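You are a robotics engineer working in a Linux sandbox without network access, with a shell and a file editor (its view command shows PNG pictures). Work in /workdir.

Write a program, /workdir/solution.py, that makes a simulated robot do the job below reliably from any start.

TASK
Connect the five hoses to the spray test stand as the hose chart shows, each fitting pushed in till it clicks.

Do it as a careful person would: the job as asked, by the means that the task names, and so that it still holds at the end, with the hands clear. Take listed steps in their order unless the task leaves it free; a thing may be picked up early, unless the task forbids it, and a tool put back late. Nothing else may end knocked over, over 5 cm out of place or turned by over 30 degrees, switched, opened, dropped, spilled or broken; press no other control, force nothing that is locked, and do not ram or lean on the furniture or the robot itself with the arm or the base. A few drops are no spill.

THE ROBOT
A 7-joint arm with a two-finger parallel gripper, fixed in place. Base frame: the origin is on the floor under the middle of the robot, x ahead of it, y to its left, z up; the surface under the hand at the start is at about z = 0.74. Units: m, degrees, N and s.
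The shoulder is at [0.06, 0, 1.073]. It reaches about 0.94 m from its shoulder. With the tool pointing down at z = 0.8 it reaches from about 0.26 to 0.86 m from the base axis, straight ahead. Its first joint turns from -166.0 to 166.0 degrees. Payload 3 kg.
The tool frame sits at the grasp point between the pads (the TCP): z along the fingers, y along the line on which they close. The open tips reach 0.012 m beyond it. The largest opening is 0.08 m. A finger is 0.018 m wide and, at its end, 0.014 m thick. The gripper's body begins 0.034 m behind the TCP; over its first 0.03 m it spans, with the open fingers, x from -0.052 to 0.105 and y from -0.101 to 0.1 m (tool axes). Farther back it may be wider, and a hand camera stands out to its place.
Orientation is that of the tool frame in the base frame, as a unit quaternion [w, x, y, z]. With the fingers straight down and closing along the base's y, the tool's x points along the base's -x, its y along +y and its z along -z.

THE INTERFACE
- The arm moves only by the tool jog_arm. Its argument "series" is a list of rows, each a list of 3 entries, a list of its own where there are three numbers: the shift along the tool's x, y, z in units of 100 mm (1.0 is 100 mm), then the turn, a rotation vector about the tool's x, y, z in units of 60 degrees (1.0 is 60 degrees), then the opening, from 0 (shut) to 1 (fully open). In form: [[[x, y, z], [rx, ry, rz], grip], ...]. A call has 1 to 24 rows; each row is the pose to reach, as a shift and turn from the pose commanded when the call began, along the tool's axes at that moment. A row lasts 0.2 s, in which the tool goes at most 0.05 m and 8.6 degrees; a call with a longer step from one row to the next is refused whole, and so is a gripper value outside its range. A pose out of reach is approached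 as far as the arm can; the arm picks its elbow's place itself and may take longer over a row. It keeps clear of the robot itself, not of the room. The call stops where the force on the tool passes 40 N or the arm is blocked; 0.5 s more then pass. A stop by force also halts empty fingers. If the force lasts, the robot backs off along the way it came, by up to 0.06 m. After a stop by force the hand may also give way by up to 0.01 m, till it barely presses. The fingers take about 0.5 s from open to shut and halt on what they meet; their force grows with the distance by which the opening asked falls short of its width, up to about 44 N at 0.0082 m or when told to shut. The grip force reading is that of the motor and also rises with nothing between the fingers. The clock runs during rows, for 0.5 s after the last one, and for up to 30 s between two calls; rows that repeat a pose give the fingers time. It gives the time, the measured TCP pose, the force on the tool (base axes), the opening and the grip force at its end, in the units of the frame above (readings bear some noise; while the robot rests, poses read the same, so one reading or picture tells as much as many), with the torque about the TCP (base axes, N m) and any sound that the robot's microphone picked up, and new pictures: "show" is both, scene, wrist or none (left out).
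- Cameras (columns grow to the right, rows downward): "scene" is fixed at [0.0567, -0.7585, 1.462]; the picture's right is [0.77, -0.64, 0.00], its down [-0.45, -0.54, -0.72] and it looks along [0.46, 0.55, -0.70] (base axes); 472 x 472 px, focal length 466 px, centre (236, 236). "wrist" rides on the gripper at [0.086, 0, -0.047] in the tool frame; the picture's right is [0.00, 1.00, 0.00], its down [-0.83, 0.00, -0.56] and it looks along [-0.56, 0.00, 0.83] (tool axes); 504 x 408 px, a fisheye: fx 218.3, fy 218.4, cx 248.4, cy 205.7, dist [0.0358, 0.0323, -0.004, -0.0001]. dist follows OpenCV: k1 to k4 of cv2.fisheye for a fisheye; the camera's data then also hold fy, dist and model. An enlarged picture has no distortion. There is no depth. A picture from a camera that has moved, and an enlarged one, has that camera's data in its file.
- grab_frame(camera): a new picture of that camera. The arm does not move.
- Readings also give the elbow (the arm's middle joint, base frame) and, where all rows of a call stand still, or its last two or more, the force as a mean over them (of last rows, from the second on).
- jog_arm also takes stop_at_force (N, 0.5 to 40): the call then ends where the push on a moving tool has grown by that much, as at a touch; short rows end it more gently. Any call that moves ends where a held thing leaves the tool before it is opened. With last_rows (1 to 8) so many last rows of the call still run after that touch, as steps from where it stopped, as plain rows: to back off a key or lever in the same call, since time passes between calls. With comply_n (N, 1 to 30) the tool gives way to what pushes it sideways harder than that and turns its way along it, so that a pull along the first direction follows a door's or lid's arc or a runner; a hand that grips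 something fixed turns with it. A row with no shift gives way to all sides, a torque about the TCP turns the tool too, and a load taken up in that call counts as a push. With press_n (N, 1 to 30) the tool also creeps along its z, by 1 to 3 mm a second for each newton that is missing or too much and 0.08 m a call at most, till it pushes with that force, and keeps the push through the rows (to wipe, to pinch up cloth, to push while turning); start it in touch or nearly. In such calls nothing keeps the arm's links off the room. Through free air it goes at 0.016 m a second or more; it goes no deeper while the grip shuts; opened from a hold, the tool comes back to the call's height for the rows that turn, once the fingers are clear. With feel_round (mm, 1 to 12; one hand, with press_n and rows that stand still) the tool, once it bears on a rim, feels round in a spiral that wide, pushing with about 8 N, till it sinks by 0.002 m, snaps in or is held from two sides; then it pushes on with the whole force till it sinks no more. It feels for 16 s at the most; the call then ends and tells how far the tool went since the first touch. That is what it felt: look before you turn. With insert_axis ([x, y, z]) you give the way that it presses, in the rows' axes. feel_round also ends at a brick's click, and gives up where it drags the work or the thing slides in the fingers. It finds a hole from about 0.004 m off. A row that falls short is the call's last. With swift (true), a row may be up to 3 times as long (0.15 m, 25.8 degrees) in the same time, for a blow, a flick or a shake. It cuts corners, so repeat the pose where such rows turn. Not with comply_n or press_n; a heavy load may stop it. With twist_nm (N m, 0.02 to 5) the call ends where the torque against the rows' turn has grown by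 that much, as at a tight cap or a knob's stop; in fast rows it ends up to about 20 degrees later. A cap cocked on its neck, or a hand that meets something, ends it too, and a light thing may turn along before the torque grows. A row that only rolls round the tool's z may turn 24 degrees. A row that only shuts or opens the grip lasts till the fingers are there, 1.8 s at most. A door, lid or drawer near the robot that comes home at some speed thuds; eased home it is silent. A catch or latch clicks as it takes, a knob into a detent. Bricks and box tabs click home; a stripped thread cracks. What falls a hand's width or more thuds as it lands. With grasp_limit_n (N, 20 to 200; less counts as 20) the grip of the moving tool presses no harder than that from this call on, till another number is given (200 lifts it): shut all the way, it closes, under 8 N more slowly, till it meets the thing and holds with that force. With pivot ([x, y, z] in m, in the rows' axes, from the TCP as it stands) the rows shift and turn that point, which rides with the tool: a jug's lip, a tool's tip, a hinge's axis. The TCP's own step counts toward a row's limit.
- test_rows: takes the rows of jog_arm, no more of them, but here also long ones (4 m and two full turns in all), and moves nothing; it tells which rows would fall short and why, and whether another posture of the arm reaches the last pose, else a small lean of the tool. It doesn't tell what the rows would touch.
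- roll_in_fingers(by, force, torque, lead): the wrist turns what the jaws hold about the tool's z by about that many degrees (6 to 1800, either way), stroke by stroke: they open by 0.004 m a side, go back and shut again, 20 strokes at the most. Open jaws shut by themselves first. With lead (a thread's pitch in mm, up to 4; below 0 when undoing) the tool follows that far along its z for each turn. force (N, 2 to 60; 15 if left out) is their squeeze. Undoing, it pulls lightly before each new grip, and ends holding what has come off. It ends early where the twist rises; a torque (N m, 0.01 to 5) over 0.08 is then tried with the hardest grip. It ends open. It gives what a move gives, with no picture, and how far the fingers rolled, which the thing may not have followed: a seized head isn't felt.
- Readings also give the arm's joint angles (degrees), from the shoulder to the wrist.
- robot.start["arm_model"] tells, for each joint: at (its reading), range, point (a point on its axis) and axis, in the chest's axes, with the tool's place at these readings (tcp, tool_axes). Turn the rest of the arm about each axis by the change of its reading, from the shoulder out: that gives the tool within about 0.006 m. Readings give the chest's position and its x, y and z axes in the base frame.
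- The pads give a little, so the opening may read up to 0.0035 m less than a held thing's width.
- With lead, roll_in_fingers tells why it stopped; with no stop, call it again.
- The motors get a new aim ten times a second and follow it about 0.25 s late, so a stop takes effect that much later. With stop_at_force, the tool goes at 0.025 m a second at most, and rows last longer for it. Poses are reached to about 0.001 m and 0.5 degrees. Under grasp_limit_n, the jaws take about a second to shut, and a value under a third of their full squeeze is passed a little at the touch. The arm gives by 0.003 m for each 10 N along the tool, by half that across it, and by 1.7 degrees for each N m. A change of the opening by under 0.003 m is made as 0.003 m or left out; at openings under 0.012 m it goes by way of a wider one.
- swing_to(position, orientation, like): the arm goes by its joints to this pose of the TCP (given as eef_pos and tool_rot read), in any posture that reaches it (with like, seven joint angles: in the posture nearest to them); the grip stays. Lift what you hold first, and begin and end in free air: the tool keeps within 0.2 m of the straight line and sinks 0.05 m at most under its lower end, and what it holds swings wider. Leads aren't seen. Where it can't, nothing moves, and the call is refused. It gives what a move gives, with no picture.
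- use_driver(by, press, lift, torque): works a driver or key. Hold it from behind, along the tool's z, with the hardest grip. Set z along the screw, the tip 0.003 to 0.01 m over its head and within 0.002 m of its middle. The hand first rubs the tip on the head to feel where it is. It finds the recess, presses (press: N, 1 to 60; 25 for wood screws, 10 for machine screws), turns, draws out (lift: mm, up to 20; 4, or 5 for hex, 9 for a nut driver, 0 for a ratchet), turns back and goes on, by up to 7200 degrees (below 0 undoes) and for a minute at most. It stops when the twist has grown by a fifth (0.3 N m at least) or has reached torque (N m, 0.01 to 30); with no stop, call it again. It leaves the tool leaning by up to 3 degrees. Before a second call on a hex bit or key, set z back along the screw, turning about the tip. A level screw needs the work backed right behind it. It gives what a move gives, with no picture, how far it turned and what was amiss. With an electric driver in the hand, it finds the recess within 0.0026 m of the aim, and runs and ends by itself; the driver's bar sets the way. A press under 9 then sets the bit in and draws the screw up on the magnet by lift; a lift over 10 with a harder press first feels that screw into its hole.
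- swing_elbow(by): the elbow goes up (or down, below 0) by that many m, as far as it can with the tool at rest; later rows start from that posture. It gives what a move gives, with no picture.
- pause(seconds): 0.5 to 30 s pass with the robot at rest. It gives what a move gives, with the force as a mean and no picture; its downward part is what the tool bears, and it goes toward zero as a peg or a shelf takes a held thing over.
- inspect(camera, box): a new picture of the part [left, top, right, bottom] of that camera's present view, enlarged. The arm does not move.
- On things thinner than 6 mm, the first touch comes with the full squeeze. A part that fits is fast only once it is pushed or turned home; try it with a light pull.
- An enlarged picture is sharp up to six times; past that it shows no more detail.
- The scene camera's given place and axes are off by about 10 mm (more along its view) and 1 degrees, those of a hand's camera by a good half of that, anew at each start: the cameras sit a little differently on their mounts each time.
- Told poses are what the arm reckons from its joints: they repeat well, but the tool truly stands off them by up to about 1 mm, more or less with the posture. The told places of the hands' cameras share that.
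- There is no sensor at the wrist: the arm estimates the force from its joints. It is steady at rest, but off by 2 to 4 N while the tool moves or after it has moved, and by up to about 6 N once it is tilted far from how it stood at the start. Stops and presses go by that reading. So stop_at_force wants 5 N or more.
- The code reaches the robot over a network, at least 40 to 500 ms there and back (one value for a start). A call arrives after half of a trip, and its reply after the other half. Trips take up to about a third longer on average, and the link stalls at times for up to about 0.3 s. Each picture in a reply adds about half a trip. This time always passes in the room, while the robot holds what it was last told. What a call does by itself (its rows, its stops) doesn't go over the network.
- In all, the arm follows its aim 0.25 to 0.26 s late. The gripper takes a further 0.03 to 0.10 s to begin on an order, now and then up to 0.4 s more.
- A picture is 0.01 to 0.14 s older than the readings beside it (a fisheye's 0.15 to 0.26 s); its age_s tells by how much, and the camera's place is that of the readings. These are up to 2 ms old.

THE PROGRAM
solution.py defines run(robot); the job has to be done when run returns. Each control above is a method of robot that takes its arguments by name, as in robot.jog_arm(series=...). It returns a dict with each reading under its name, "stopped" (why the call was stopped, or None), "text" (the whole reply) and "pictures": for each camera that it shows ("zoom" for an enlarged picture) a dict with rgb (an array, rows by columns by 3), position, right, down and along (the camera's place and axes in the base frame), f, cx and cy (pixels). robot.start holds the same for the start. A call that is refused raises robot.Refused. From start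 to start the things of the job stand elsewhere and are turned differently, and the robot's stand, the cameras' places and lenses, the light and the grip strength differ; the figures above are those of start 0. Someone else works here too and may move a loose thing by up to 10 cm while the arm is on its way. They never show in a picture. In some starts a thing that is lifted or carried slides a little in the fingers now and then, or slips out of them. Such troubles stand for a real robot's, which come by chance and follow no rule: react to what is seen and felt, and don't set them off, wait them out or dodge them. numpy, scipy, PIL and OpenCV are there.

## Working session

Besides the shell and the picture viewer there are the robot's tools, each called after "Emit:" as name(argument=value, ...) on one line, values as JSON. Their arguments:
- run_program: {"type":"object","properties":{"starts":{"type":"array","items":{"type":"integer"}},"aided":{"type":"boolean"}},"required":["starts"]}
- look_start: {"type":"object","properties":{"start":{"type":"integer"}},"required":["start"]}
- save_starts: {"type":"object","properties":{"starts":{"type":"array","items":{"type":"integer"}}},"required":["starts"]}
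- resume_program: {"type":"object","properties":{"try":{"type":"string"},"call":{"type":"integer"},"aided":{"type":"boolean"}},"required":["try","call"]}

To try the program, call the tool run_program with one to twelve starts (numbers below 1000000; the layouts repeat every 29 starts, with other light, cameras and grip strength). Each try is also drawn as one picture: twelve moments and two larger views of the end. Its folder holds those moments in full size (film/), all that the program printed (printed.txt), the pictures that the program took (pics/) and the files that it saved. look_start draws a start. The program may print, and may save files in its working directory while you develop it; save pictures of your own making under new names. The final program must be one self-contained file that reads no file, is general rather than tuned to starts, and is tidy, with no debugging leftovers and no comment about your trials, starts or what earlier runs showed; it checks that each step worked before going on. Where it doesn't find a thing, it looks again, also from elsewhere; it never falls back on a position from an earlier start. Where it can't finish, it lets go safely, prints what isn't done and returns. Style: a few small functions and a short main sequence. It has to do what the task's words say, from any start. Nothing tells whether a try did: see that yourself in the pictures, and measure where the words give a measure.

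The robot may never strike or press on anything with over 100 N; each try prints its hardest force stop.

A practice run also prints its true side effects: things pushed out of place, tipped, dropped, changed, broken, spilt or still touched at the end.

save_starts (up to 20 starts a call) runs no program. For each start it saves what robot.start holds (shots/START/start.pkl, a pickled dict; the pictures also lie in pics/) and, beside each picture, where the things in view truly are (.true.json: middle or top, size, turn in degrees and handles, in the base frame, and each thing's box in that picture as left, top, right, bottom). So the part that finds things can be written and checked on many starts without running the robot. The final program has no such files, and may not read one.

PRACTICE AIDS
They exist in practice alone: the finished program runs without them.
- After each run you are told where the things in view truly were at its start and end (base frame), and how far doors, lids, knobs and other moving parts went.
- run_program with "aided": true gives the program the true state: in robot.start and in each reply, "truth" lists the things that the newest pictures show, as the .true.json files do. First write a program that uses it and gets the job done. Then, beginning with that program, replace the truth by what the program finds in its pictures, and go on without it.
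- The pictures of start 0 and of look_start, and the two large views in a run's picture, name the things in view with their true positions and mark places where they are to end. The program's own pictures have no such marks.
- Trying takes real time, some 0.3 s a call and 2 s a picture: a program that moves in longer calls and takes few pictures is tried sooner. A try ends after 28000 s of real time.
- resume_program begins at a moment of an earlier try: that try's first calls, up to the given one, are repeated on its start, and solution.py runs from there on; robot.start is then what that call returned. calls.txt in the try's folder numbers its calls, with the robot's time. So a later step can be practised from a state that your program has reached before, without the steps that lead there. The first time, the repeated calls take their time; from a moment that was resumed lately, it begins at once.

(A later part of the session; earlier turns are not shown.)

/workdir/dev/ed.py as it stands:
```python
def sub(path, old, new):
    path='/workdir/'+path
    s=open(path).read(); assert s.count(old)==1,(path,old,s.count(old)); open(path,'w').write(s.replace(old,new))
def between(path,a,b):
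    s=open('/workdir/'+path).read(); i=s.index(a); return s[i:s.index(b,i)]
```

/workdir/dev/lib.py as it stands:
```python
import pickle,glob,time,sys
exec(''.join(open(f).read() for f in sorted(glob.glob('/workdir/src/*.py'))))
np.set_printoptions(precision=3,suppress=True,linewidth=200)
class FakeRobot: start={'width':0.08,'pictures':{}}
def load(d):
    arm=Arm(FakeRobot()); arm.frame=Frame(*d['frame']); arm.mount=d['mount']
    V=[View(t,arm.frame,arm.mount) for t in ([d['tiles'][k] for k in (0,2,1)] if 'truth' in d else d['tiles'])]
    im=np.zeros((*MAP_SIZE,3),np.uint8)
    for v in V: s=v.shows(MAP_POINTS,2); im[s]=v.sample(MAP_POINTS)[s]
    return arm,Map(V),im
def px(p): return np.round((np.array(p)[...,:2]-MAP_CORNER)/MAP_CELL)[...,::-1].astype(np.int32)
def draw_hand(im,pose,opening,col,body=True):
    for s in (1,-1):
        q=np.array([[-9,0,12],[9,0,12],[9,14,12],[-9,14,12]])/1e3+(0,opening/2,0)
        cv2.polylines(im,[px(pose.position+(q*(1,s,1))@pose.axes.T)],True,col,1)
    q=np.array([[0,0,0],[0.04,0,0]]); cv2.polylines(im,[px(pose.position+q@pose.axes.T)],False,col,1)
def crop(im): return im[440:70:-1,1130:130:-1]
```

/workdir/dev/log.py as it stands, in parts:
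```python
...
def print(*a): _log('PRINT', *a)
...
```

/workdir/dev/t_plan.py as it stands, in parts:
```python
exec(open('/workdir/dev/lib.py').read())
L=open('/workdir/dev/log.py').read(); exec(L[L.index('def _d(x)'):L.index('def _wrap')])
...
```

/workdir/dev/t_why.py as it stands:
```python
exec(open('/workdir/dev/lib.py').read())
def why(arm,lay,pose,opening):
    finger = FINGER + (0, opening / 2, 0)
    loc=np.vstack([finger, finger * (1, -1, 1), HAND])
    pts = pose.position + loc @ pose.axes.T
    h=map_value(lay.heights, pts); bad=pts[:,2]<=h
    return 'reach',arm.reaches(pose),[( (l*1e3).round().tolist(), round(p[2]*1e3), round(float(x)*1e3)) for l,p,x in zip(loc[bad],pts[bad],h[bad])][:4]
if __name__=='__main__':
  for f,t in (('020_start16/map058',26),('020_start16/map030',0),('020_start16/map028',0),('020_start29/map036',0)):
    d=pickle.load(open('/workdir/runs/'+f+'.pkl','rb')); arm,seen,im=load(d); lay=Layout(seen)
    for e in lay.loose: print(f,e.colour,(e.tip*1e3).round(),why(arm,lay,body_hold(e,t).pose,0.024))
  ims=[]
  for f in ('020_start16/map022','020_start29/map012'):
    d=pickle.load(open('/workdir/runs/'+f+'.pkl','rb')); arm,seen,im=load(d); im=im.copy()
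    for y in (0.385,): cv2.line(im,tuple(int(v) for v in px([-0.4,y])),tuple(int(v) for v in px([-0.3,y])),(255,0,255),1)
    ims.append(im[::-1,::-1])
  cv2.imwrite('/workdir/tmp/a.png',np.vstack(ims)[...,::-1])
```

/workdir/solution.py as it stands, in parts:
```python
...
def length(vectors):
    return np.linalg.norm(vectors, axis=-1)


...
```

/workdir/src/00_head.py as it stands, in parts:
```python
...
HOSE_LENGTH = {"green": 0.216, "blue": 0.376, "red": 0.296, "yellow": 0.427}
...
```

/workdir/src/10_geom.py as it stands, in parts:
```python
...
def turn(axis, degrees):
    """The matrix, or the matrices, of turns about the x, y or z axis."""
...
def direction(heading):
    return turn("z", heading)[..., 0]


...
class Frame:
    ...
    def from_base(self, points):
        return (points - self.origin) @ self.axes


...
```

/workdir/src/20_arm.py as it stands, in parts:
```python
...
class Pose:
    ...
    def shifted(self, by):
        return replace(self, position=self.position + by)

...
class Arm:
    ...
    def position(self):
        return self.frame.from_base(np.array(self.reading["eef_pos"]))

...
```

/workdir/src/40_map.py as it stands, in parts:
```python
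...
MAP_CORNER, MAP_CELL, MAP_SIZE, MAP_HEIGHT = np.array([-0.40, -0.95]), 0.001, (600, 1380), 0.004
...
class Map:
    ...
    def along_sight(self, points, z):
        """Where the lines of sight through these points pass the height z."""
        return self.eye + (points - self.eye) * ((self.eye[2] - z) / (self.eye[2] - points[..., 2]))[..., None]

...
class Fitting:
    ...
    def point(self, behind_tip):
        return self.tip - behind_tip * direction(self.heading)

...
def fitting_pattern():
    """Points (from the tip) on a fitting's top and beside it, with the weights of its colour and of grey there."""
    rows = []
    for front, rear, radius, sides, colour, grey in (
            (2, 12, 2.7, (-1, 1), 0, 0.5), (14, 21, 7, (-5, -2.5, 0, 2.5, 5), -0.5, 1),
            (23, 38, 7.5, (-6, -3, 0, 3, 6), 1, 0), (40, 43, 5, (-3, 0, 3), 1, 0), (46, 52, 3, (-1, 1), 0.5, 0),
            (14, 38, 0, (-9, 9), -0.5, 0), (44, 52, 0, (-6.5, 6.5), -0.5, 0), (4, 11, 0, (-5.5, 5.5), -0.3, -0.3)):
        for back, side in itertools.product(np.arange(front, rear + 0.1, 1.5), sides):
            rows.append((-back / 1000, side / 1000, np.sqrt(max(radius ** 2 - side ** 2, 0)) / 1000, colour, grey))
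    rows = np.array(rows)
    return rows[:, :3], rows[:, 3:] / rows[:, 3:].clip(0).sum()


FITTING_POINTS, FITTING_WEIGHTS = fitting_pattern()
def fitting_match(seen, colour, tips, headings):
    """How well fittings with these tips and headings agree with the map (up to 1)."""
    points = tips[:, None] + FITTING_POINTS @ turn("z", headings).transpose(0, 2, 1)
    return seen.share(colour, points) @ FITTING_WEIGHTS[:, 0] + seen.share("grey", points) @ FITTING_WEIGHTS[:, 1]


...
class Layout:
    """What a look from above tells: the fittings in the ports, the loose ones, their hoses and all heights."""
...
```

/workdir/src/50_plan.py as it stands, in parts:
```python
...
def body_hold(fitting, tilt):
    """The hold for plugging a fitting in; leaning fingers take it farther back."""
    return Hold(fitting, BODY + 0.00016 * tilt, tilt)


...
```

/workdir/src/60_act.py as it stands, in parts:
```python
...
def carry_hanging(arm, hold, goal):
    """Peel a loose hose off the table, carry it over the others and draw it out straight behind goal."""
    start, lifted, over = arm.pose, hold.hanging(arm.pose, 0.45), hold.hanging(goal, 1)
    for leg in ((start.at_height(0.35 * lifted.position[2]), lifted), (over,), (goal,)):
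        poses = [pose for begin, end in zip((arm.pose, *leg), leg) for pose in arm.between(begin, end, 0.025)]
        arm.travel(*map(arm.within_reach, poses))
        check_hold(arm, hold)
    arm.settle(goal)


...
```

```bash
cd /workdir; cut -c1-230 runs/021_start16/log.txt; cut -c1-230 runs/021_start29/log.txt | grep -v "hang P"
cat > dev/show.py <<'EOF'
# usage: python dev/show.py run [n1 n2 ...] -> tmp/a.png, maps with traced hoses and robot circles (all maps if no numbers)
exec(open('/workdir/dev/lib.py').read())
def render(path, scale, trace):
    d=pickle.load(open(path,'rb')); arm,seen,im=load(d); im=im.copy()
    base=arm.frame.from_base(np.zeros(3))
    for r in (0.35,0.82): cv2.circle(im,tuple(int(v) for v in px(base)),int(r*1000),(255,255,255),1)
    if trace:
        lay=Layout(seen)
        for f in lay.loose+list(lay.plugged.values()):
            cv2.polylines(im,[px(seen.along_sight(f.hose,MAP_HEIGHT))],False,(0,0,0),1)
            cv2.line(im,*[tuple(int(v) for v in px(seen.along_sight(p,MAP_HEIGHT))) for p in (f.tip,f.point(0.045))],(255,0,255),1)
    out=cv2.resize(np.ascontiguousarray(im[:20:-1,1340:150:-1]),None,fx=scale,fy=scale,interpolation=cv2.INTER_AREA)
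    cv2.putText(out,path[-22:-4].split('/')[-1]+' c%d'%d['call'],(int(600*scale),18),0,0.5,(255,255,255),1)
    return out
if __name__=='__main__':
    ns=sys.argv[2:]
    fs=['/workdir/runs/%s/map%03d.pkl'%(sys.argv[1],int(n)) for n in ns] or sorted(glob.glob('/workdir/runs/%s/map*.pkl'%sys.argv[1]))[1:21]
    k=1 if len(fs)==1 else 2 if len(fs)<=6 else 4 if len(fs)>12 else 3
    ims=[render(f,min(1,1.35/k),bool(ns)) for f in fs]
    ims+=[ims[0]*0]*(-len(ims)%k)
    cv2.imwrite('/workdir/tmp/a.png',np.vstack([np.hstack(ims[i:i+k]) for i in range(0,len(ims),k)])[...,::-1])
EOF
python dev/show.py 021_start16; cp tmp/a.png tmp/b.png; python dev/show.py 021_start29
```

```text
  29    44      jog_arm P(-270.5,-339.7,12.9|0,0,0) F [0. 1. 2.] w0.0 row 15: changed by as much as was asked; the comma 
  29    44 table 0.7405 seen 0.7396
  29    44 survey [ 0.5804 -0.0202  0.7405] -0.09 [-0.0036  0.0048  0.0067  0.0016 -0.0151 -0.0021]
  36    51 LAYOUT 2 plugged  loose g(-116,-222,-100) g(-58,74,79) b(-43,-154,87) b(-50,-617,-91) r(-103,-285,94) r(-82,-669,-85) y(-125,-19,79) y(-71,-24,88) y(-239,-519,-106) y(-73,-537,-91)
  36    51 shift_hose green(-116,-222,h-100,f0.92) s31 t0 k0 c0.05 -> P(9.0,140.0,13.0|0,0,0)
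  48    75      hang P(-88.5,-61.5,295.0|-100,0,0) w14.6 [([-66, 40, 79], 6), ([-90, -71, 289], 90)]
  50    79      hang P(-286.0,140.1,293.8|0,0,0) w14.6 [([-373, 146, 73], 1), ([-277, 139, 288], 90)]
  62    98 LAYOUT 4 plugged  loose g(-260,136,178) g(41,134,-1) b(-43,-154,88) b(-50,-618,-91) r(-103,-285,94) r(-82,-669,-85) y(-125,-19,79) y(-70,-24,88) y(-239,-519,-106) y(-73,-537,-91)
  62    98 shift_hose yellow(-125,-19,h79,f0.89) s31 t0 k0 c0.09 -> P(-260.0,-529.0,13.0|-90,0,0)
  74   124      hang P(-172.4,-272.0,505.6|79,0,0) w14.6 [([-72, -44, 8], 90), ([-73, -515, 8], 90), ([-171, -263, 501], 94), ([-205, -415, 82], 12)]
  76   130      hang P(-260.1,-23.5,506.1|-89,0,0) w14.6 [([-72, -44, 8], 90), ([-73, -515, 8], 90), ([-260, -31, 501], 97), ([-285, 20, 66], 8)]
  89   152 LAYOUT 6 plugged  loose g(-260,136,178) g(41,138,4) b(-43,-154,88) b(-50,-617,-91) r(-103,-285,94) r(-82,-669,-85) y(-259,-46,88) y(-70,-24,88) y(-259,-558,-91) y(-73,-537,-91)
  89   152 shift_hose red(-103,-285,h94,f0.92) s60 t0 k0 c0.08 -> P(120.0,200.0,13.0|0,0,0)
 101   176      hang P(-101.4,-502.5,345.5|89,0,0) w4.8 [([-104, -462, 340], 89), ([-95, -614, 77], 8)]
 104   186      hang P(-225.7,200.0,345.6|0,0,0) w4.8 [([-186, 202, 341], 91), ([-307, 256, 75], 16)]
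 115   202 LAYOUT 8 plugged  loose g(-260,137,178) g(41,135,-1) b(-42,-154,88) b(-50,-617,-91) r(-199,207,174) r(182,199,4) y(-259,-46,88) y(-70,-23,88) y(-259,-558,-91) y(-73,-537,-91)
 115   202 rake_out blue(-50,-617,h-91,f0.91) s60 t0 k0 P(-32.8,-560.8,15.7|0,25,0) P(-115.0,-560.8,15.7|0,25,0)
 131   230 LAYOUT 10 plugged  loose g(-260,136,178) g(41,134,-1) b(-42,-166,87) b(-139,-617,-106) r(-200,205,175) r(182,198,4) y(-259,-46,88) y(-71,-24,88) y(-124,-528,-110) y(-259,-558,-91)
 131   230 shift_hose blue(-139,-617,h-106,f0.90) s31 t0 k0 c0.14 -> P(149.0,280.0,13.0|0,0,0)
 143   255      hang P(-73.3,-390.9,454.6|-106,0,0) w14.6 [([-41, -257, 83], 10), ([-76, -399, 450], 90)]
 146   264      hang P(-306.8,279.7,455.4|0,0,0) w14.6 [([-365, 249, 70], 9), ([-299, 280, 449], 90)]
 159   287 LAYOUT 12 plugged  loose g(-260,136,178) g(41,134,-1) b(-282,282,176) b(179,274,-1) r(-200,206,175) r(181,198,4) y(-260,-46,88) y(-71,-24,88) y(-259,-558,-91) y(-122,-529,-111)
 159   287 plug yellow(-122,-529,h-111,f0.85) 9 (10, -8)
 169   310      hang P(-30.9,-286.5,504.4|-110,10,0) w14.6 [([-6, -174, 75], 5), ([-35, -297, 497], 90), ([-260, -537, 8], 90), ([-263, -66, 8], 90)]
 171   313      hang P(-174.4,-87.4,503.6|-85,10,0) w14.6 [([-239, 43, 82], 14), ([-173, -99, 497], 90), ([-260, -537, 8], 90), ([-263, -66, 8], 90)]
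 192   350      home True 12.2 [-0.2  0.1] 5 6 7 9 12 14 15 18 16 16 19 4 [-4. -2. -0.] j6 43
 200   358 LAYOUT 14 plugged 9y12.5 loose g(-260,136,178) g(41,134,-1) b(-282,282,176) b(179,273,-2) r(-199,206,175) r(182,198,4) y(-172,-218,94) y(-259,-46,88) y(-259,-559,-91)
 200   358 plug yellow(-172,-218,h94,f0.90) 6 (0, 0)
 226   408      home True 13.2 [-0.5 -0.1] 4 7 6 10 11 13 16 18 15 15 5 [-5. -0. -2.] j6 40
 234   416 LAYOUT 16 plugged 6y13.0 9y13.0 loose g(-260,136,178) g(41,134,-1) b(-281,281,176) b(179,274,-1) r(-199,205,175) r(182,198,4) y(-259,-46,88) y(-259,-558,-91)
 234   416 plug red(182,198,h4,f0.82) 8 (0, 0)
 244   438      hang P(-19.2,185.6,374.3|5,0,0) w14.6 [([-11, 186, 369], 90), ([-144, 185, 82], 9)]
 246   442      hang P(-162.1,-116.6,374.7|-84,0,0) w14.6 [([-161, -125, 370], 91), ([-181, -89, 71], 15)]
 264   474      home True 13.0 [ 0.1 -0.1] 4 4 7 9 11 13 15 18 16 17 18 2 [-3. -3. -2.] j6 50
 272   482 LAYOUT 18 plugged 6y13.0 8r13.0 9y13.0 loose g(-260,136,178) g(41,135,-1) b(-282,282,176) b(179,274,-1) r(-162,-253,88) y(-260,-46,88) y(-259,-558,-91)
 272   482 plug red(-162,-253,h88,f0.91) 5 (0, 0)
 294   524      home True 12.4 [-0.2 -0.5] 8 6 8 10 13 14 17 15 15 18 3 [-4. -1. -1.] j6 35
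 302   533 LAYOUT 20 plugged 5r13.0 6y12.5 8r13.0 9y12.0 loose g(-260,136,178) g(41,135,-1) b(-282,282,176) b(179,274,-1) y(-260,-46,88) y(-259,-558,-91)
 302   533 shift_hose blue(179,274,h-1,f0.84) s99 t0 k-15 c0.16 -> P(80.0,200.0,13.0|0,0,0)
 312   555      hang P(-84.0,334.2,385.5|-17,0,0) w4.8 [([-150, 338, 61], 2), ([-18, 312, 351], 59)]
 314   559      hang P(-304.7,199.1,385.8|0,0,0) w4.8 [([-328, 228, 60], 14), ([-235, 197, 351], 61)]
 326   577 LAYOUT 22 plugged 5r13.0 6y13.0 8r13.0 9y13.0 loose g(-260,136,178) g(41,134,-1) b(-285,208,178) b(177,203,4) y(-259,-46,88) y(-259,-558,-91)
 326   577 plug blue(177,203,h4,f0.84) 7 (0, 0)
 338   602      hang P(-60.6,191.9,454.0|4,0,0) w14.6 [([-198, 197, 85], 10), ([-52, 192, 450], 90)]
 340   605      hang P(-170.2,13.1,455.0|-85,0,0) w14.6 [([-168, 125, 79], 5), ([-169, 4, 451], 91)]
 358   638      home True 12.3 [-0.1 -1.1] 6 5 7 10 13 16 17 19 16 16 4 [-4. -2. -3.] j6 43
 366   646 LAYOUT 24 plugged 5r13.0 6y13.0 7b12.5 8r13.0 9y12.5 loose g(-260,136,178) g(41,135,-1) b(-154,-113,88) y(-259,-46,88) y(-259,-558,-91)
 366   646 plug blue(-154,-113,h88,f0.93) 3 (10, 0)
 391   692      home True 13.2 [-0.3  0. ] 6 4 8 10 12 13 16 14 14 15 3 [-4.  2. -0.] j6 15
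 399   701 LAYOUT 26 plugged 3b12.5 5r13.0 6y13.0 7b12.5 8r13.0 9y13.0 loose g(-260,136,178) g(41,135,-1) y(-259,-46,88) y(-259,-558,-91)
 399   701 plug green(41,135,h-1,f0.85) 2 (10, 0)
 410   722      hang P(-124.4,145.1,293.2|-1,9,0) w14.6 [([-232, 147, 77], 8), ([-114, 145, 286], 90)]
 412   726      hang P(-154.9,152.4,293.5|-84,10,0) w14.6 [([-176, 222, 69], 6), ([-155, 142, 287], 91)]
 430   757      home True 12.8 [-0.2  0. ] 5 7 10 14 16 19 21 24 18 19 23 3 [-3.  0. -4.] j6 14
 438   766 LAYOUT 28 plugged 2g12.0 3b13.0 5r13.0 6y13.0 7b13.0 8r13.0 9y13.0 loose g(-166,16,103) y(-259,-46,88) y(-259,-558,-91)
 438   766 plug green(-166,16,h103,f0.92) 1 (26, 0)
 460   808      home True 11.5 [-0.3 -0.5] 6 7 10 13 13 16 14 15 3 [-4.  0.  1.] j6 10
 468   817 LAYOUT 30 plugged 1g12.0 2g12.0 3b12.5 5r13.0 6y12.0 7b12.5 8r13.0 9y12.5 loose y(-259,-46,88) y(-259,-558,-91)
 468   817 plug yellow(-259,-558,h-91,f0.86) 4 (0, 0)
 478   840      hang P(-254.2,-300.0,505.8|-91,0,0) w14.6 [([-10, -400, 36], 90), ([-9, -630, 36], 91), ([-254, -310, 500], 90), ([-254, -159, 82], 9)]
 480   846      hang P(-172.7,244.1,504.5|-84,0,0) w14.6 [([-10, -400, 36], 90), ([-9, -630, 36], 91), ([-172, 234, 499], 90), ([-189, 241, 71], 16)]
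 501   882      home True 13.2 [-0.1 -0.8] 5 8 10 13 17 20 24 23 25 26 20 21 2 [-2. -1. -4.] j6 38
 509   891 LAYOUT 32 plugged 1g12.0 2g12.0 3b12.5 4y12.0 5r13.0 6y12.0 7b12.5 8r13.0 9y12.0 loose y(-169,110,94)
 509   891 plug yellow(-169,110,h94,f0.82) 0 (10, 0)
 533   936      home True 12.2 [-0.3 -0.4] 5 8 9 13 14 18 19 16 16 18 6 [-6.  3. -2.] j6 7
 541   945 LAYOUT 34 plugged 0y12.5 1g12.5 2g12.0 3b12.5 4y12.0 5r13.0 6y12.5 7b12.5 8r13.0 9y12.5 loose 
 541   945 PRINT All five hoses are connected.
  29    46      jog_arm P(-150.0,-640.0,12.1|0,0,0) F [-1.  2. -1.] w0.0 row 17: changed by as much as was asked; the comma 
  29    46 table 0.7398 seen 0.7397
  29    46 survey [0.5791 0.0806 0.7398] 0.06 [-0.0041 -0.0041  0.0095  0.0013  0.0079  0.0162]
  36    52 LAYOUT 2 plugged  loose g(-60,-395,-96) g(-31,-93,84) b(-73,-125,80) b(-123,-584,-96) r(-50,-198,80) r(-86,-579,-92) y(-162,-53,79) y(-300,-128,99) y(-222,-632,-91) y(-287,-541,-121)
  36    52 shift_hose blue(-123,-584,h-96,f0.92) s60 t0 k0 c0.10 -> P(122.0,154.5,13.0|15,0,0)
  60    98 LAYOUT 4 plugged  loose g(-60,-395,-96) g(-31,-93,84) b(-271,56,-170) b(176,173,19) r(-50,-197,81) r(-86,-579,-91) y(-162,-53,79) y(-300,-128,99) y(-222,-632,-91) y(-287,-541,-121)
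  60    98 shift_hose red(-86,-579,h-91,f0.92) s60 t-10 k-30 c0.20 -> P(80.0,230.0,14.4|0,-10,0)
  85   147 LAYOUT 6 plugged  loose g(-55,-396,-94) g(-29,-93,84) b(-271,56,-170) b(176,173,19) r(-245,225,178) r(137,233,4) y(-161,-53,79) y(-300,-128,100) y(-222,-632,-91) y(-287,-541,-121)
  85   147 rake_out green(-55,-396,h-94,f0.94) s60 t0 k0 P(-35.6,-337.3,15.7|0,25,0) P(-115.0,-337.3,15.7|0,25,0)
 102   175 LAYOUT 8 plugged  loose g(-30,-112,64) g(-135,-395,-99) b(-271,56,-170) b(176,173,19) r(-245,225,178) r(137,229,-1) y(-162,-53,79) y(-300,-128,100) y(-222,-632,-91) y(-287,-540,-121)
 102   175 shift_hose green(-135,-395,h-99,f0.93) s31 t0 k0 c0.09 -> P(9.0,290.0,13.0|0,0,0)
 128   222 LAYOUT 10 plugged  loose g(-266,291,177) g(37,289,-1) b(-271,56,-170) b(176,173,19) r(-245,225,178) r(137,229,-1) y(-162,-53,79) y(-301,-128,99) y(-223,-633,-91) y(-287,-541,-121)
 128   222 plug yellow(-287,-541,h-121,f0.84) 9 (0, 0)
 149   270      jog_arm P(-28.8,-629.8,41.5|0,0,0) F [-0. -2. -1.] w14.5 row 8: changed by as much as was asked; the comman 
 163   286      home True 13.1 [ 0.1 -0.5] 3 5 6 5 8 10 13 15 17 20 20 17 18 2 [-3. -7. -5.] j6 50
 171   295 LAYOUT 12 plugged 9y12.0 loose g(-266,291,178) g(37,290,-1) b(-271,56,-170) b(176,173,19) r(-245,225,178) r(138,233,4) y(-300,-128,99) y(-168,-215,94) y(-222,-633,-91)
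 171   295 plug yellow(-168,-215,h94,f0.88) 6 (0, 0)
 195   342      home True 11.6 [ 0.  -0.4] 4 4 7 9 13 15 17 17 16 15 4 [-4. -4. -3.] j6 32
 203   351 LAYOUT 14 plugged 6y11.5 9y11.5 loose g(-265,292,177) g(37,290,-1) b(-271,56,-170) b(176,173,19) r(-245,225,178) r(138,233,4) y(-300,-128,100) y(-222,-632,-91)
 203   351 plug red(138,233,h4,f0.82) 8 (0, 0)
 234   409      home True 11.9 [ 0.3 -0.9] 7 7 10 12 14 17 18 16 16 17 5 [-5. -4. -4.] j6 39
 242   417 LAYOUT 16 plugged 6y10.5 8r11.5 9y11.5 loose g(-265,291,177) g(37,289,-1) b(-271,56,-170) b(176,173,19) r(-164,-252,88) y(-300,-128,99) y(-223,-632,-91)
 242   417 plug red(-164,-252,h88,f0.93) 5 (0, 0)
 267   462      home True 12.2 [-0.1 -1.3] 6 5 7 10 12 15 17 15 14 3 [-3. -2. -4.] j6 28
 275   471 LAYOUT 18 plugged 5r10.5 6y10.5 8r12.0 9y11.5 loose g(-266,291,177) g(37,289,-1) b(-271,56,-170) b(176,173,19) y(-300,-128,99) y(-222,-632,-91)
 275   471 plug blue(-271,56,h-170,f0.87) 7 (0, 0)
 308   539      home True 12.6 [ 0.  -1.5] 4 5 8 10 12 14 17 15 15 16 3 [-3. -2. -4.] j6 34
 316   548 LAYOUT 20 plugged 5r10.5 6y11.0 7b12.0 8r12.0 9y12.0 loose g(-265,291,178) g(37,290,-1) b(-165,-125,87) y(-300,-128,100) y(-222,-633,-91)
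 316   548 plug blue(-165,-125,h87,f0.93) 3 (10, 0)
 341   593      home True 12.7 [0.  0.2] 6 5 7 8 13 14 17 18 17 18 20 2 [-3. -0. -3.] j6 8
 349   602 LAYOUT 22 plugged 3b11.5 5r10.5 6y11.0 7b12.0 8r12.0 9y12.0 loose g(-265,292,177) g(37,290,-1) y(-300,-128,100) y(-222,-632,-91)
 349   602 shift_hose green(37,290,h-1,f0.84) s79 t0 k-15 c0.11 -> P(60.0,140.0,13.0|0,0,0)
 374   644 LAYOUT 24 plugged 3b11.5 5r10.5 6y10.5 7b12.0 8r12.0 9y11.5 loose g(-162,146,-175) g(139,143,-1) y(-300,-128,99) y(-222,-633,-91)
 374   644 plug green(139,143,h-1,f0.82) 2 (10, 0)
 405   700      home True 12.1 [-0.1 -0.3] 5 7 9 13 15 17 16 16 15 4 [-4.  0. -1.] j6 10
 413   709 LAYOUT 26 plugged 2g12.0 3b11.5 5r10.5 6y10.5 7b12.0 8r12.0 9y12.0 loose g(-165,25,102) y(-300,-128,100) y(-222,-632,-91)
 413   709 plug green(-165,25,h102,f0.91) 1 (26, 0)
 439   755      home True 13.6 [-0.4 -0.4] 6 5 8 10 12 15 18 15 15 17 3 [-4.  0. -3.] j6 8
 447   765 LAYOUT 28 plugged 1g11.0 2g11.0 3b11.5 5r10.0 6y10.5 7b11.5 8r11.5 9y11.5 loose y(-300,-128,99) y(-222,-632,-91)
 447   765 plug yellow(-222,-632,h-91,f0.85) 4 (0, 0)
 466   814      jog_arm P(-27.5,-299.8,40.3|0,0,0) F [-3. -0.  1.] w14.5 row 8: changed by as much as was asked; the comman 
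 478   827      home True 12.2 [ 0.1 -0.7] 6 6 8 10 13 16 18 21 20 19 21 1 [-2. -4. -5.] j6 36
 486   836 LAYOUT 30 plugged 1g11.5 2g11.5 3b11.5 4y11.0 5r10.5 6y11.0 7b12.0 8r12.0 9y13.0 loose y(-167,114,94)
 486   836 plug yellow(-167,114,h94,f0.82) 0 (10, 0)
 509   878      home True 12.7 [-0.4 -0.4] 6 5 7 11 12 15 17 12 14 3 [-4.  1. -3.] j6 7
 517   888 LAYOUT 32 plugged 0y11.0 1g11.5 2g11.5 3b11.5 4y11.0 5r10.5 6y11.0 7b12.0 8r12.0 9y12.0 loose 
 517   888 PRINT All five hoses are connected.
```

View /workdir/tmp/b.png

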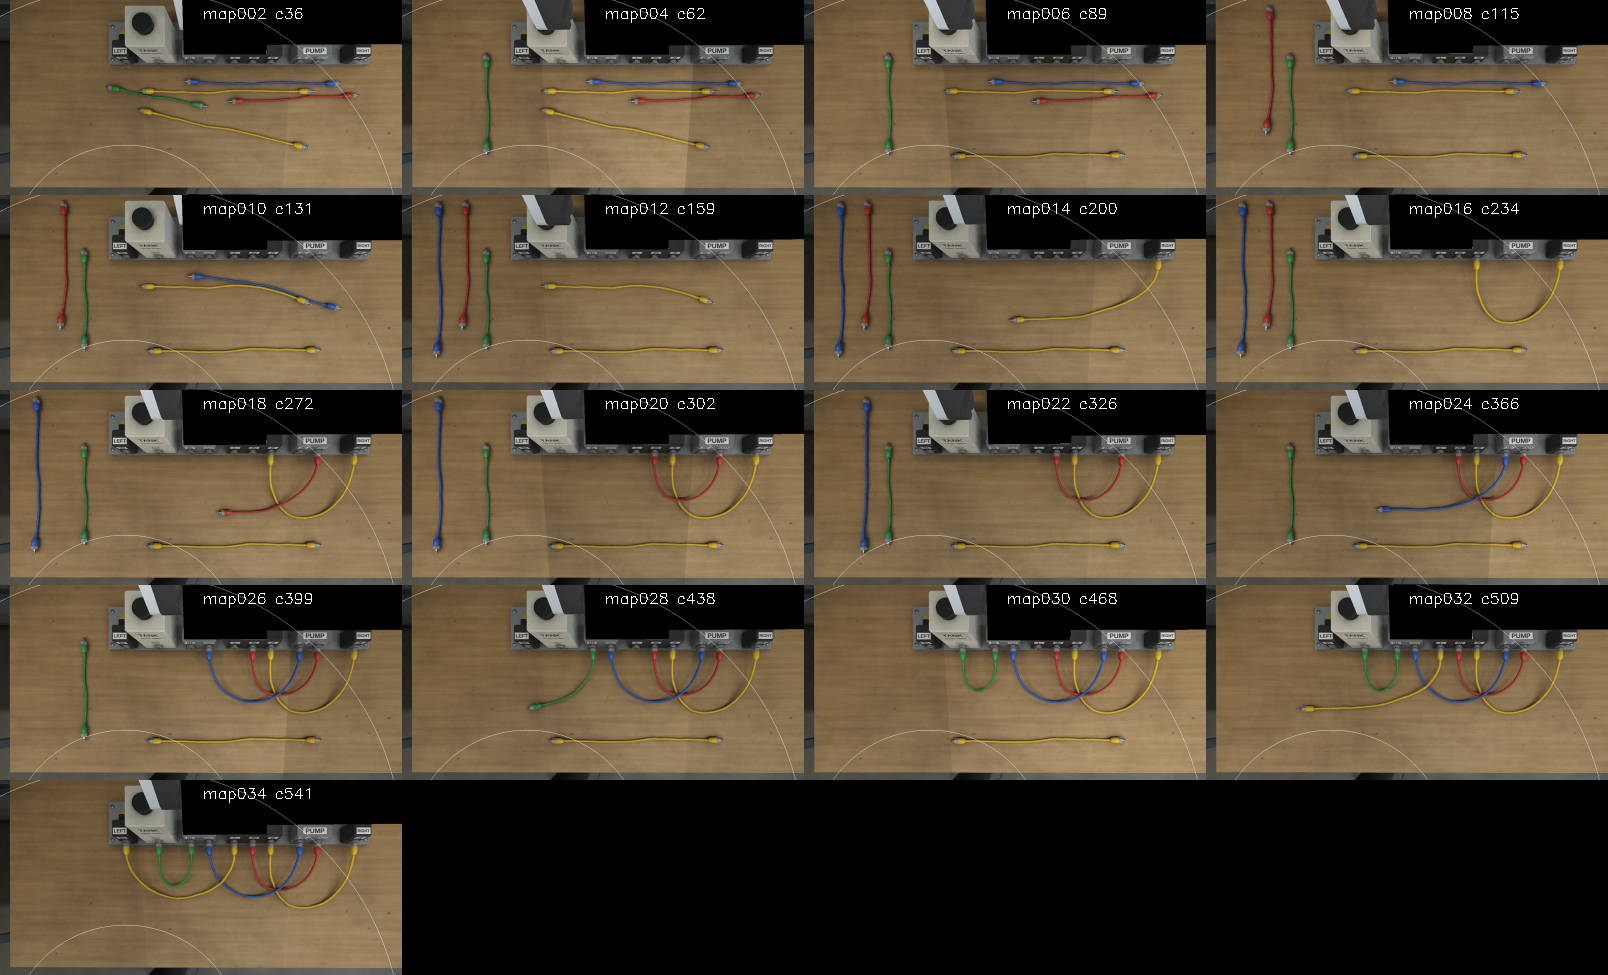

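```bash
cd /workdir; nproc; cat > /tmp/w.py <<'EOF'
__name__='x'
exec(open('/workdir/dev/t_why.py').read())
ims=[]
for f,t,c in (('021_start16/map020',0,'blue'),('021_start29/map022',10,'green'),('021_start29/map018',0,'blue')):
    d=pickle.load(open('/workdir/runs/'+f+'.pkl','rb')); arm,seen,im=load(d); lay=Layout(seen)
    for e in lay.loose:
        if e.colour==c and e.tip[0]>0:
            print(f,e.colour,(e.tip*1e3).round(),why(arm,lay,body_hold(e,t).pose,0.024))
            j,i=px(e.point(0.03)); a=np.pad(im,((60,60),(0,0),(0,0)))[i:i+120,j-50:j+50]; h=np.pad(lay.heights,((60,60),(0,0)))[i:i+120,j-50:j+50]
            s=np.pad(sum(seen.layers[n] for n in HOSE_LENGTH),((60,60),(0,0)))[i:i+120,j-50:j+50]
            ims.append(np.hstack([a,np.repeat((h*16000).clip(0,255)[...,None],3,2).astype(np.uint8),np.repeat((s*255).clip(0,255)[...,None],3,2).astype(np.uint8)]))
cv2.imwrite('/workdir/tmp/a.png',cv2.resize(np.vstack(ims),None,fx=3,fy=3)[...,::-1])
EOF
python /tmp/w.py
```

```text
2Traceback (most recent call last):
  File "/tmp/w.py", line 2, in <module>
    exec(open('/workdir/dev/t_why.py').read())
    ~~~~^^^^^^^^^^^^^^^^^^^^^^^^^^^^^^^^^^^^^^
  File "<string>", line 1, in <module>
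  File "<string>", line 2, in <module>
  File "<string>", line 415, in <module>
    return _process_class(cls, init, repr, eq, order, unsafe_hash,
                          frozen, match_args, kw_only, slots,
                          weakref_slot)
    and _is_type(type, cls, dataclasses, dataclasses.KW_ONLY,
        ~~~~~~~~^^^^^^^^^^^^^^^^^^^^^^^^^^^^^^^^^^^^^^^^^^^^^
                 _is_kw_only))):
                 ^^^^^^^^^^^^
    ns = sys.modules.get(cls.__module__).__dict__
         ^^^^^^^^^^^^^^^^^^^^^^^^^^^^^^^^^^^^^^^^
AttributeError: 'NoneType' object has no attribute '__dict__'. Did you mean: '__dir__'?
```

View /workdir/tmp/a.png

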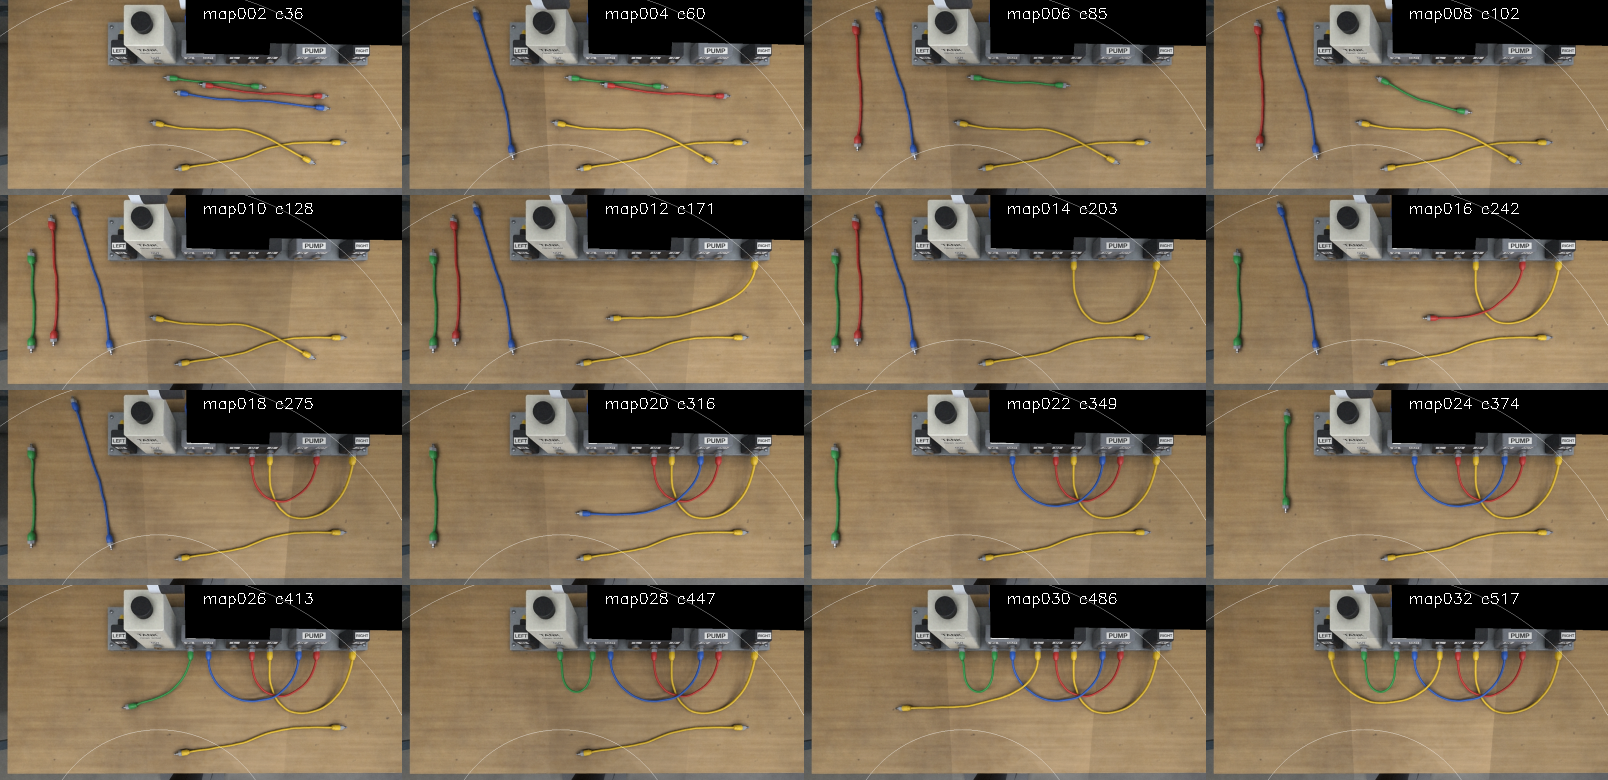

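```bash
cd /workdir; sed -i "1d" /tmp/w.py; sed -i "1s/.*/exec(open('\/workdir\/dev\/t_why.py').read().split('if __name__')[0])/" /tmp/w.py; python /tmp/w.py
```

```text
021_start16/map020 blue [180. 275.   8.] ('reach', np.True_, [([-9.0, 17.0, 12.0], 1, 6), ([-4.0, 17.0, 12.0], 1, 6), ([0.0, 17.0, 12.0], 1, 6)])
021_start29/map022 green [ 38. 290.   8.] ('reach', np.True_, [([-9.0, 17.0, 12.0], 4, 6), ([-4.0, 17.0, 12.0], 3, 6), ([-4.0, 21.0, 12.0], 3, 4), ([0.0, 17.0, 12.0], 3, 6)])
021_start29/map018 blue [177. 173.   8.] ('reach', np.True_, [])
```

View /workdir/tmp/a.png

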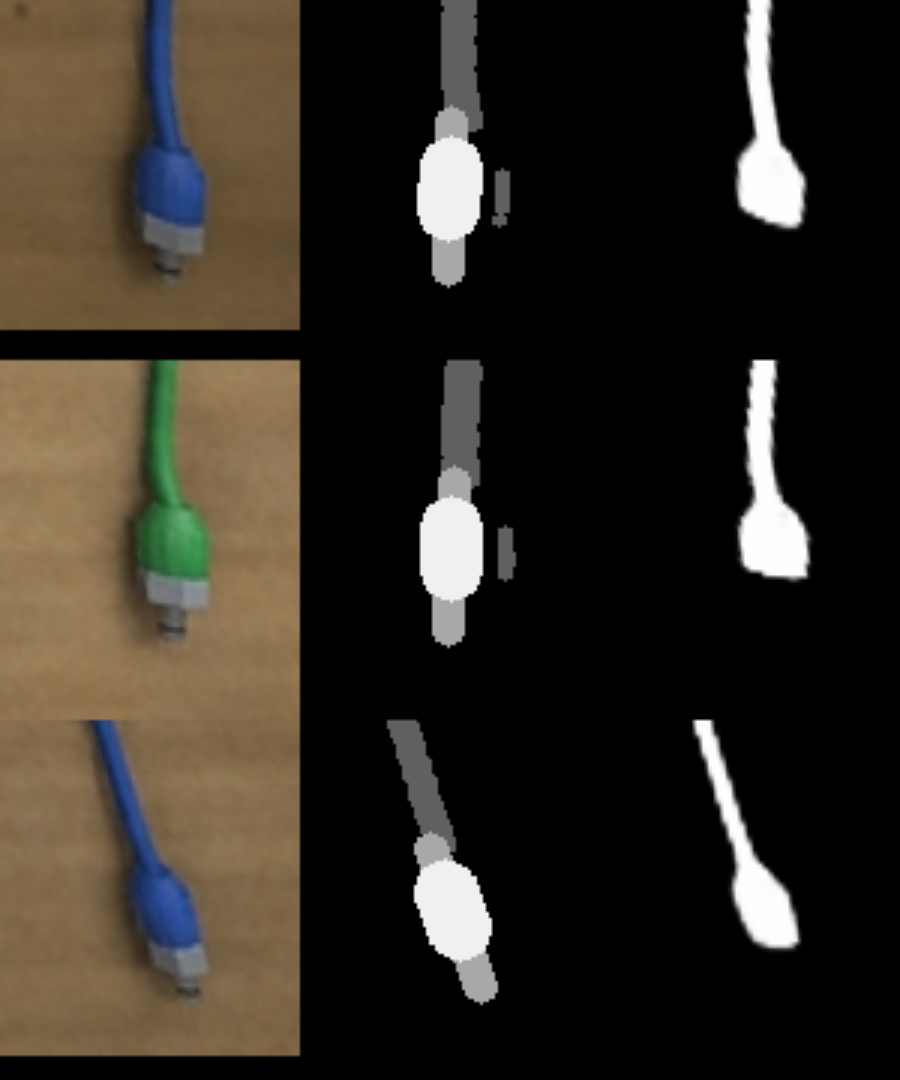

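```bash
cd /workdir; cat dev/t_all.py; cat > /tmp/e.py <<'EOF'
exec(open('/workdir/dev/ed.py').read())
sub('src/40_map.py','''    points = tips[:, None] + FITTING_POINTS @ turn("z", headings).transpose(0, 2, 1)
''','''    sight = seen.eye - tips
    rolls = -np.degrees(np.arctan2((sight * direction(headings + 90)).sum(1), sight[:, 2]))
    points = tips[:, None] + FITTING_POINTS @ (turn("z", headings) @ turn("x", rolls)).transpose(0, 2, 1)
''')
sub('src/40_map.py',"Points (from the tip) on a fitting's top and beside it,","Points (from the tip) on a fitting's visible side and beside it,")
sub('src/60_act.py','''    for leg in ((start.at_height''','''    lifted = lifted.shifted((min(max(start.position[0], -0.13) - lifted.position[0], 0), 0, 0))
    for leg in ((start.at_height''')
EOF
python dev/t_all.py | tail -20; python /tmp/e.py;  python dev/t_all.py | tail -20; python /tmp/w.py
```

```text
exec(open('/workdir/dev/lib.py').read())
ims=[]
for s in range(29):
    st=pickle.load(open('shots/%d/start.pkl'%s,'rb'))
    pic=st['pictures']['scene']
    fr,sc=search_stand(View(pic))
    b=fr.from_base(np.zeros(3))
    v=View(pic,fr); c=0.0025; P=grid(np.arange(0.04,-0.37,-c),np.arange(0.17,-0.83,-c),0.004)
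    im=v.sample(P); im[~v.shows(P)]=0
    q=lambda x,y:(int((0.17-y)/c),int((0.04-x)/c))
    for x in (-0.11,): cv2.line(im,q(x,0.75),q(x,-1.35),(255,255,255),1)
    for r in (0.35,0.84): cv2.circle(im,q(*b[:2]),int(r/c),(0,255,255),1)
    cv2.putText(im,str(s),(5,40),0,0.7,(255,255,255),2)
    im[-2:]=0; im[:,-2:]=0
    ims.append(im)
ims+= [ims[0]*0]*3
cv2.imwrite('tmp/all.png',np.vstack([np.hstack(ims[i:i+4]) for i in range(0,32,4)])[...,::-1])
021_start16/map020 blue [180. 278.   8.] ('reach', np.True_, [])
021_start29/map022 green [ 38. 297.   8.] ('reach', np.True_, [])
021_start29/map018 blue [176. 174.   8.] ('reach', np.True_, [])
```

```bash
cd /workdir; cat > dev/t_reg.py <<'EOF'
exec(open('/workdir/dev/lib.py').read())
E=[]
for f in sorted(glob.glob('/workdir/runs/01[012]*/data.pkl')):
    d=pickle.load(open(f,'rb')); arm,seen,im=load(d); lay=Layout(seen)
    t=d['truth']; t=t['things'] if isinstance(t,dict) else t
    T=[(x['name'].split()[0],arm.frame.from_base(np.array(x['centre']))) for x in t if x['name'].endswith('fitting')]
    es=[]
    for e in lay.loose:
        c=min((p for n,p in T if n==e.colour),key=lambda p:length(p-e.point(0.0215)),default=None)
        if c is not None and length(c-e.point(0.0215))<0.02: es.append([*((e.point(0.0215)-c)@turn('z',e.heading))[:2]*1e3,e.fit])
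    E+=es; print(f.split('/')[3],len(T),len(es),np.abs(es).max(0)[:2].round(1),np.min(es,0)[2].round(2))
E=np.array(E); print(E.mean(0),E.std(0))
EOF
python dev/t_reg.py; cat src/*.py dev/log.py > solution.py
```

```text
010_start1 10 10 [1.5 1.8] 0.86
010_start8 10 10 [2.1 1.3] 0.77
011_start10 10 10 [2.2 2.2] 0.85
011_start11 10 10 [2.1 1. ] 0.86
011_start16 10 10 [1.5 1.2] 0.87
011_start20 10 10 [1.6 0.4] 0.72
011_start24 10 10 [1.3 1.4] 0.86
011_start29 10 10 [1.4 2.4] 0.86
012_start12 10 10 [1.4 2. ] 0.86
012_start13 10 10 [1.  1.4] 0.86
012_start14 10 10 [0.8 1.4] 0.86
012_start15 10 10 [2.4 0.5] 0.88
012_start2 10 10 [2.7 1.4] 0.83
012_start3 10 10 [1.8 2.3] 0.84
012_start7 10 10 [0.6 1.7] 0.86
012_start9 10 10 [1.6 1.4] 0.78
[-0.318  0.012  0.904] [0.975 1.01  0.037]
```

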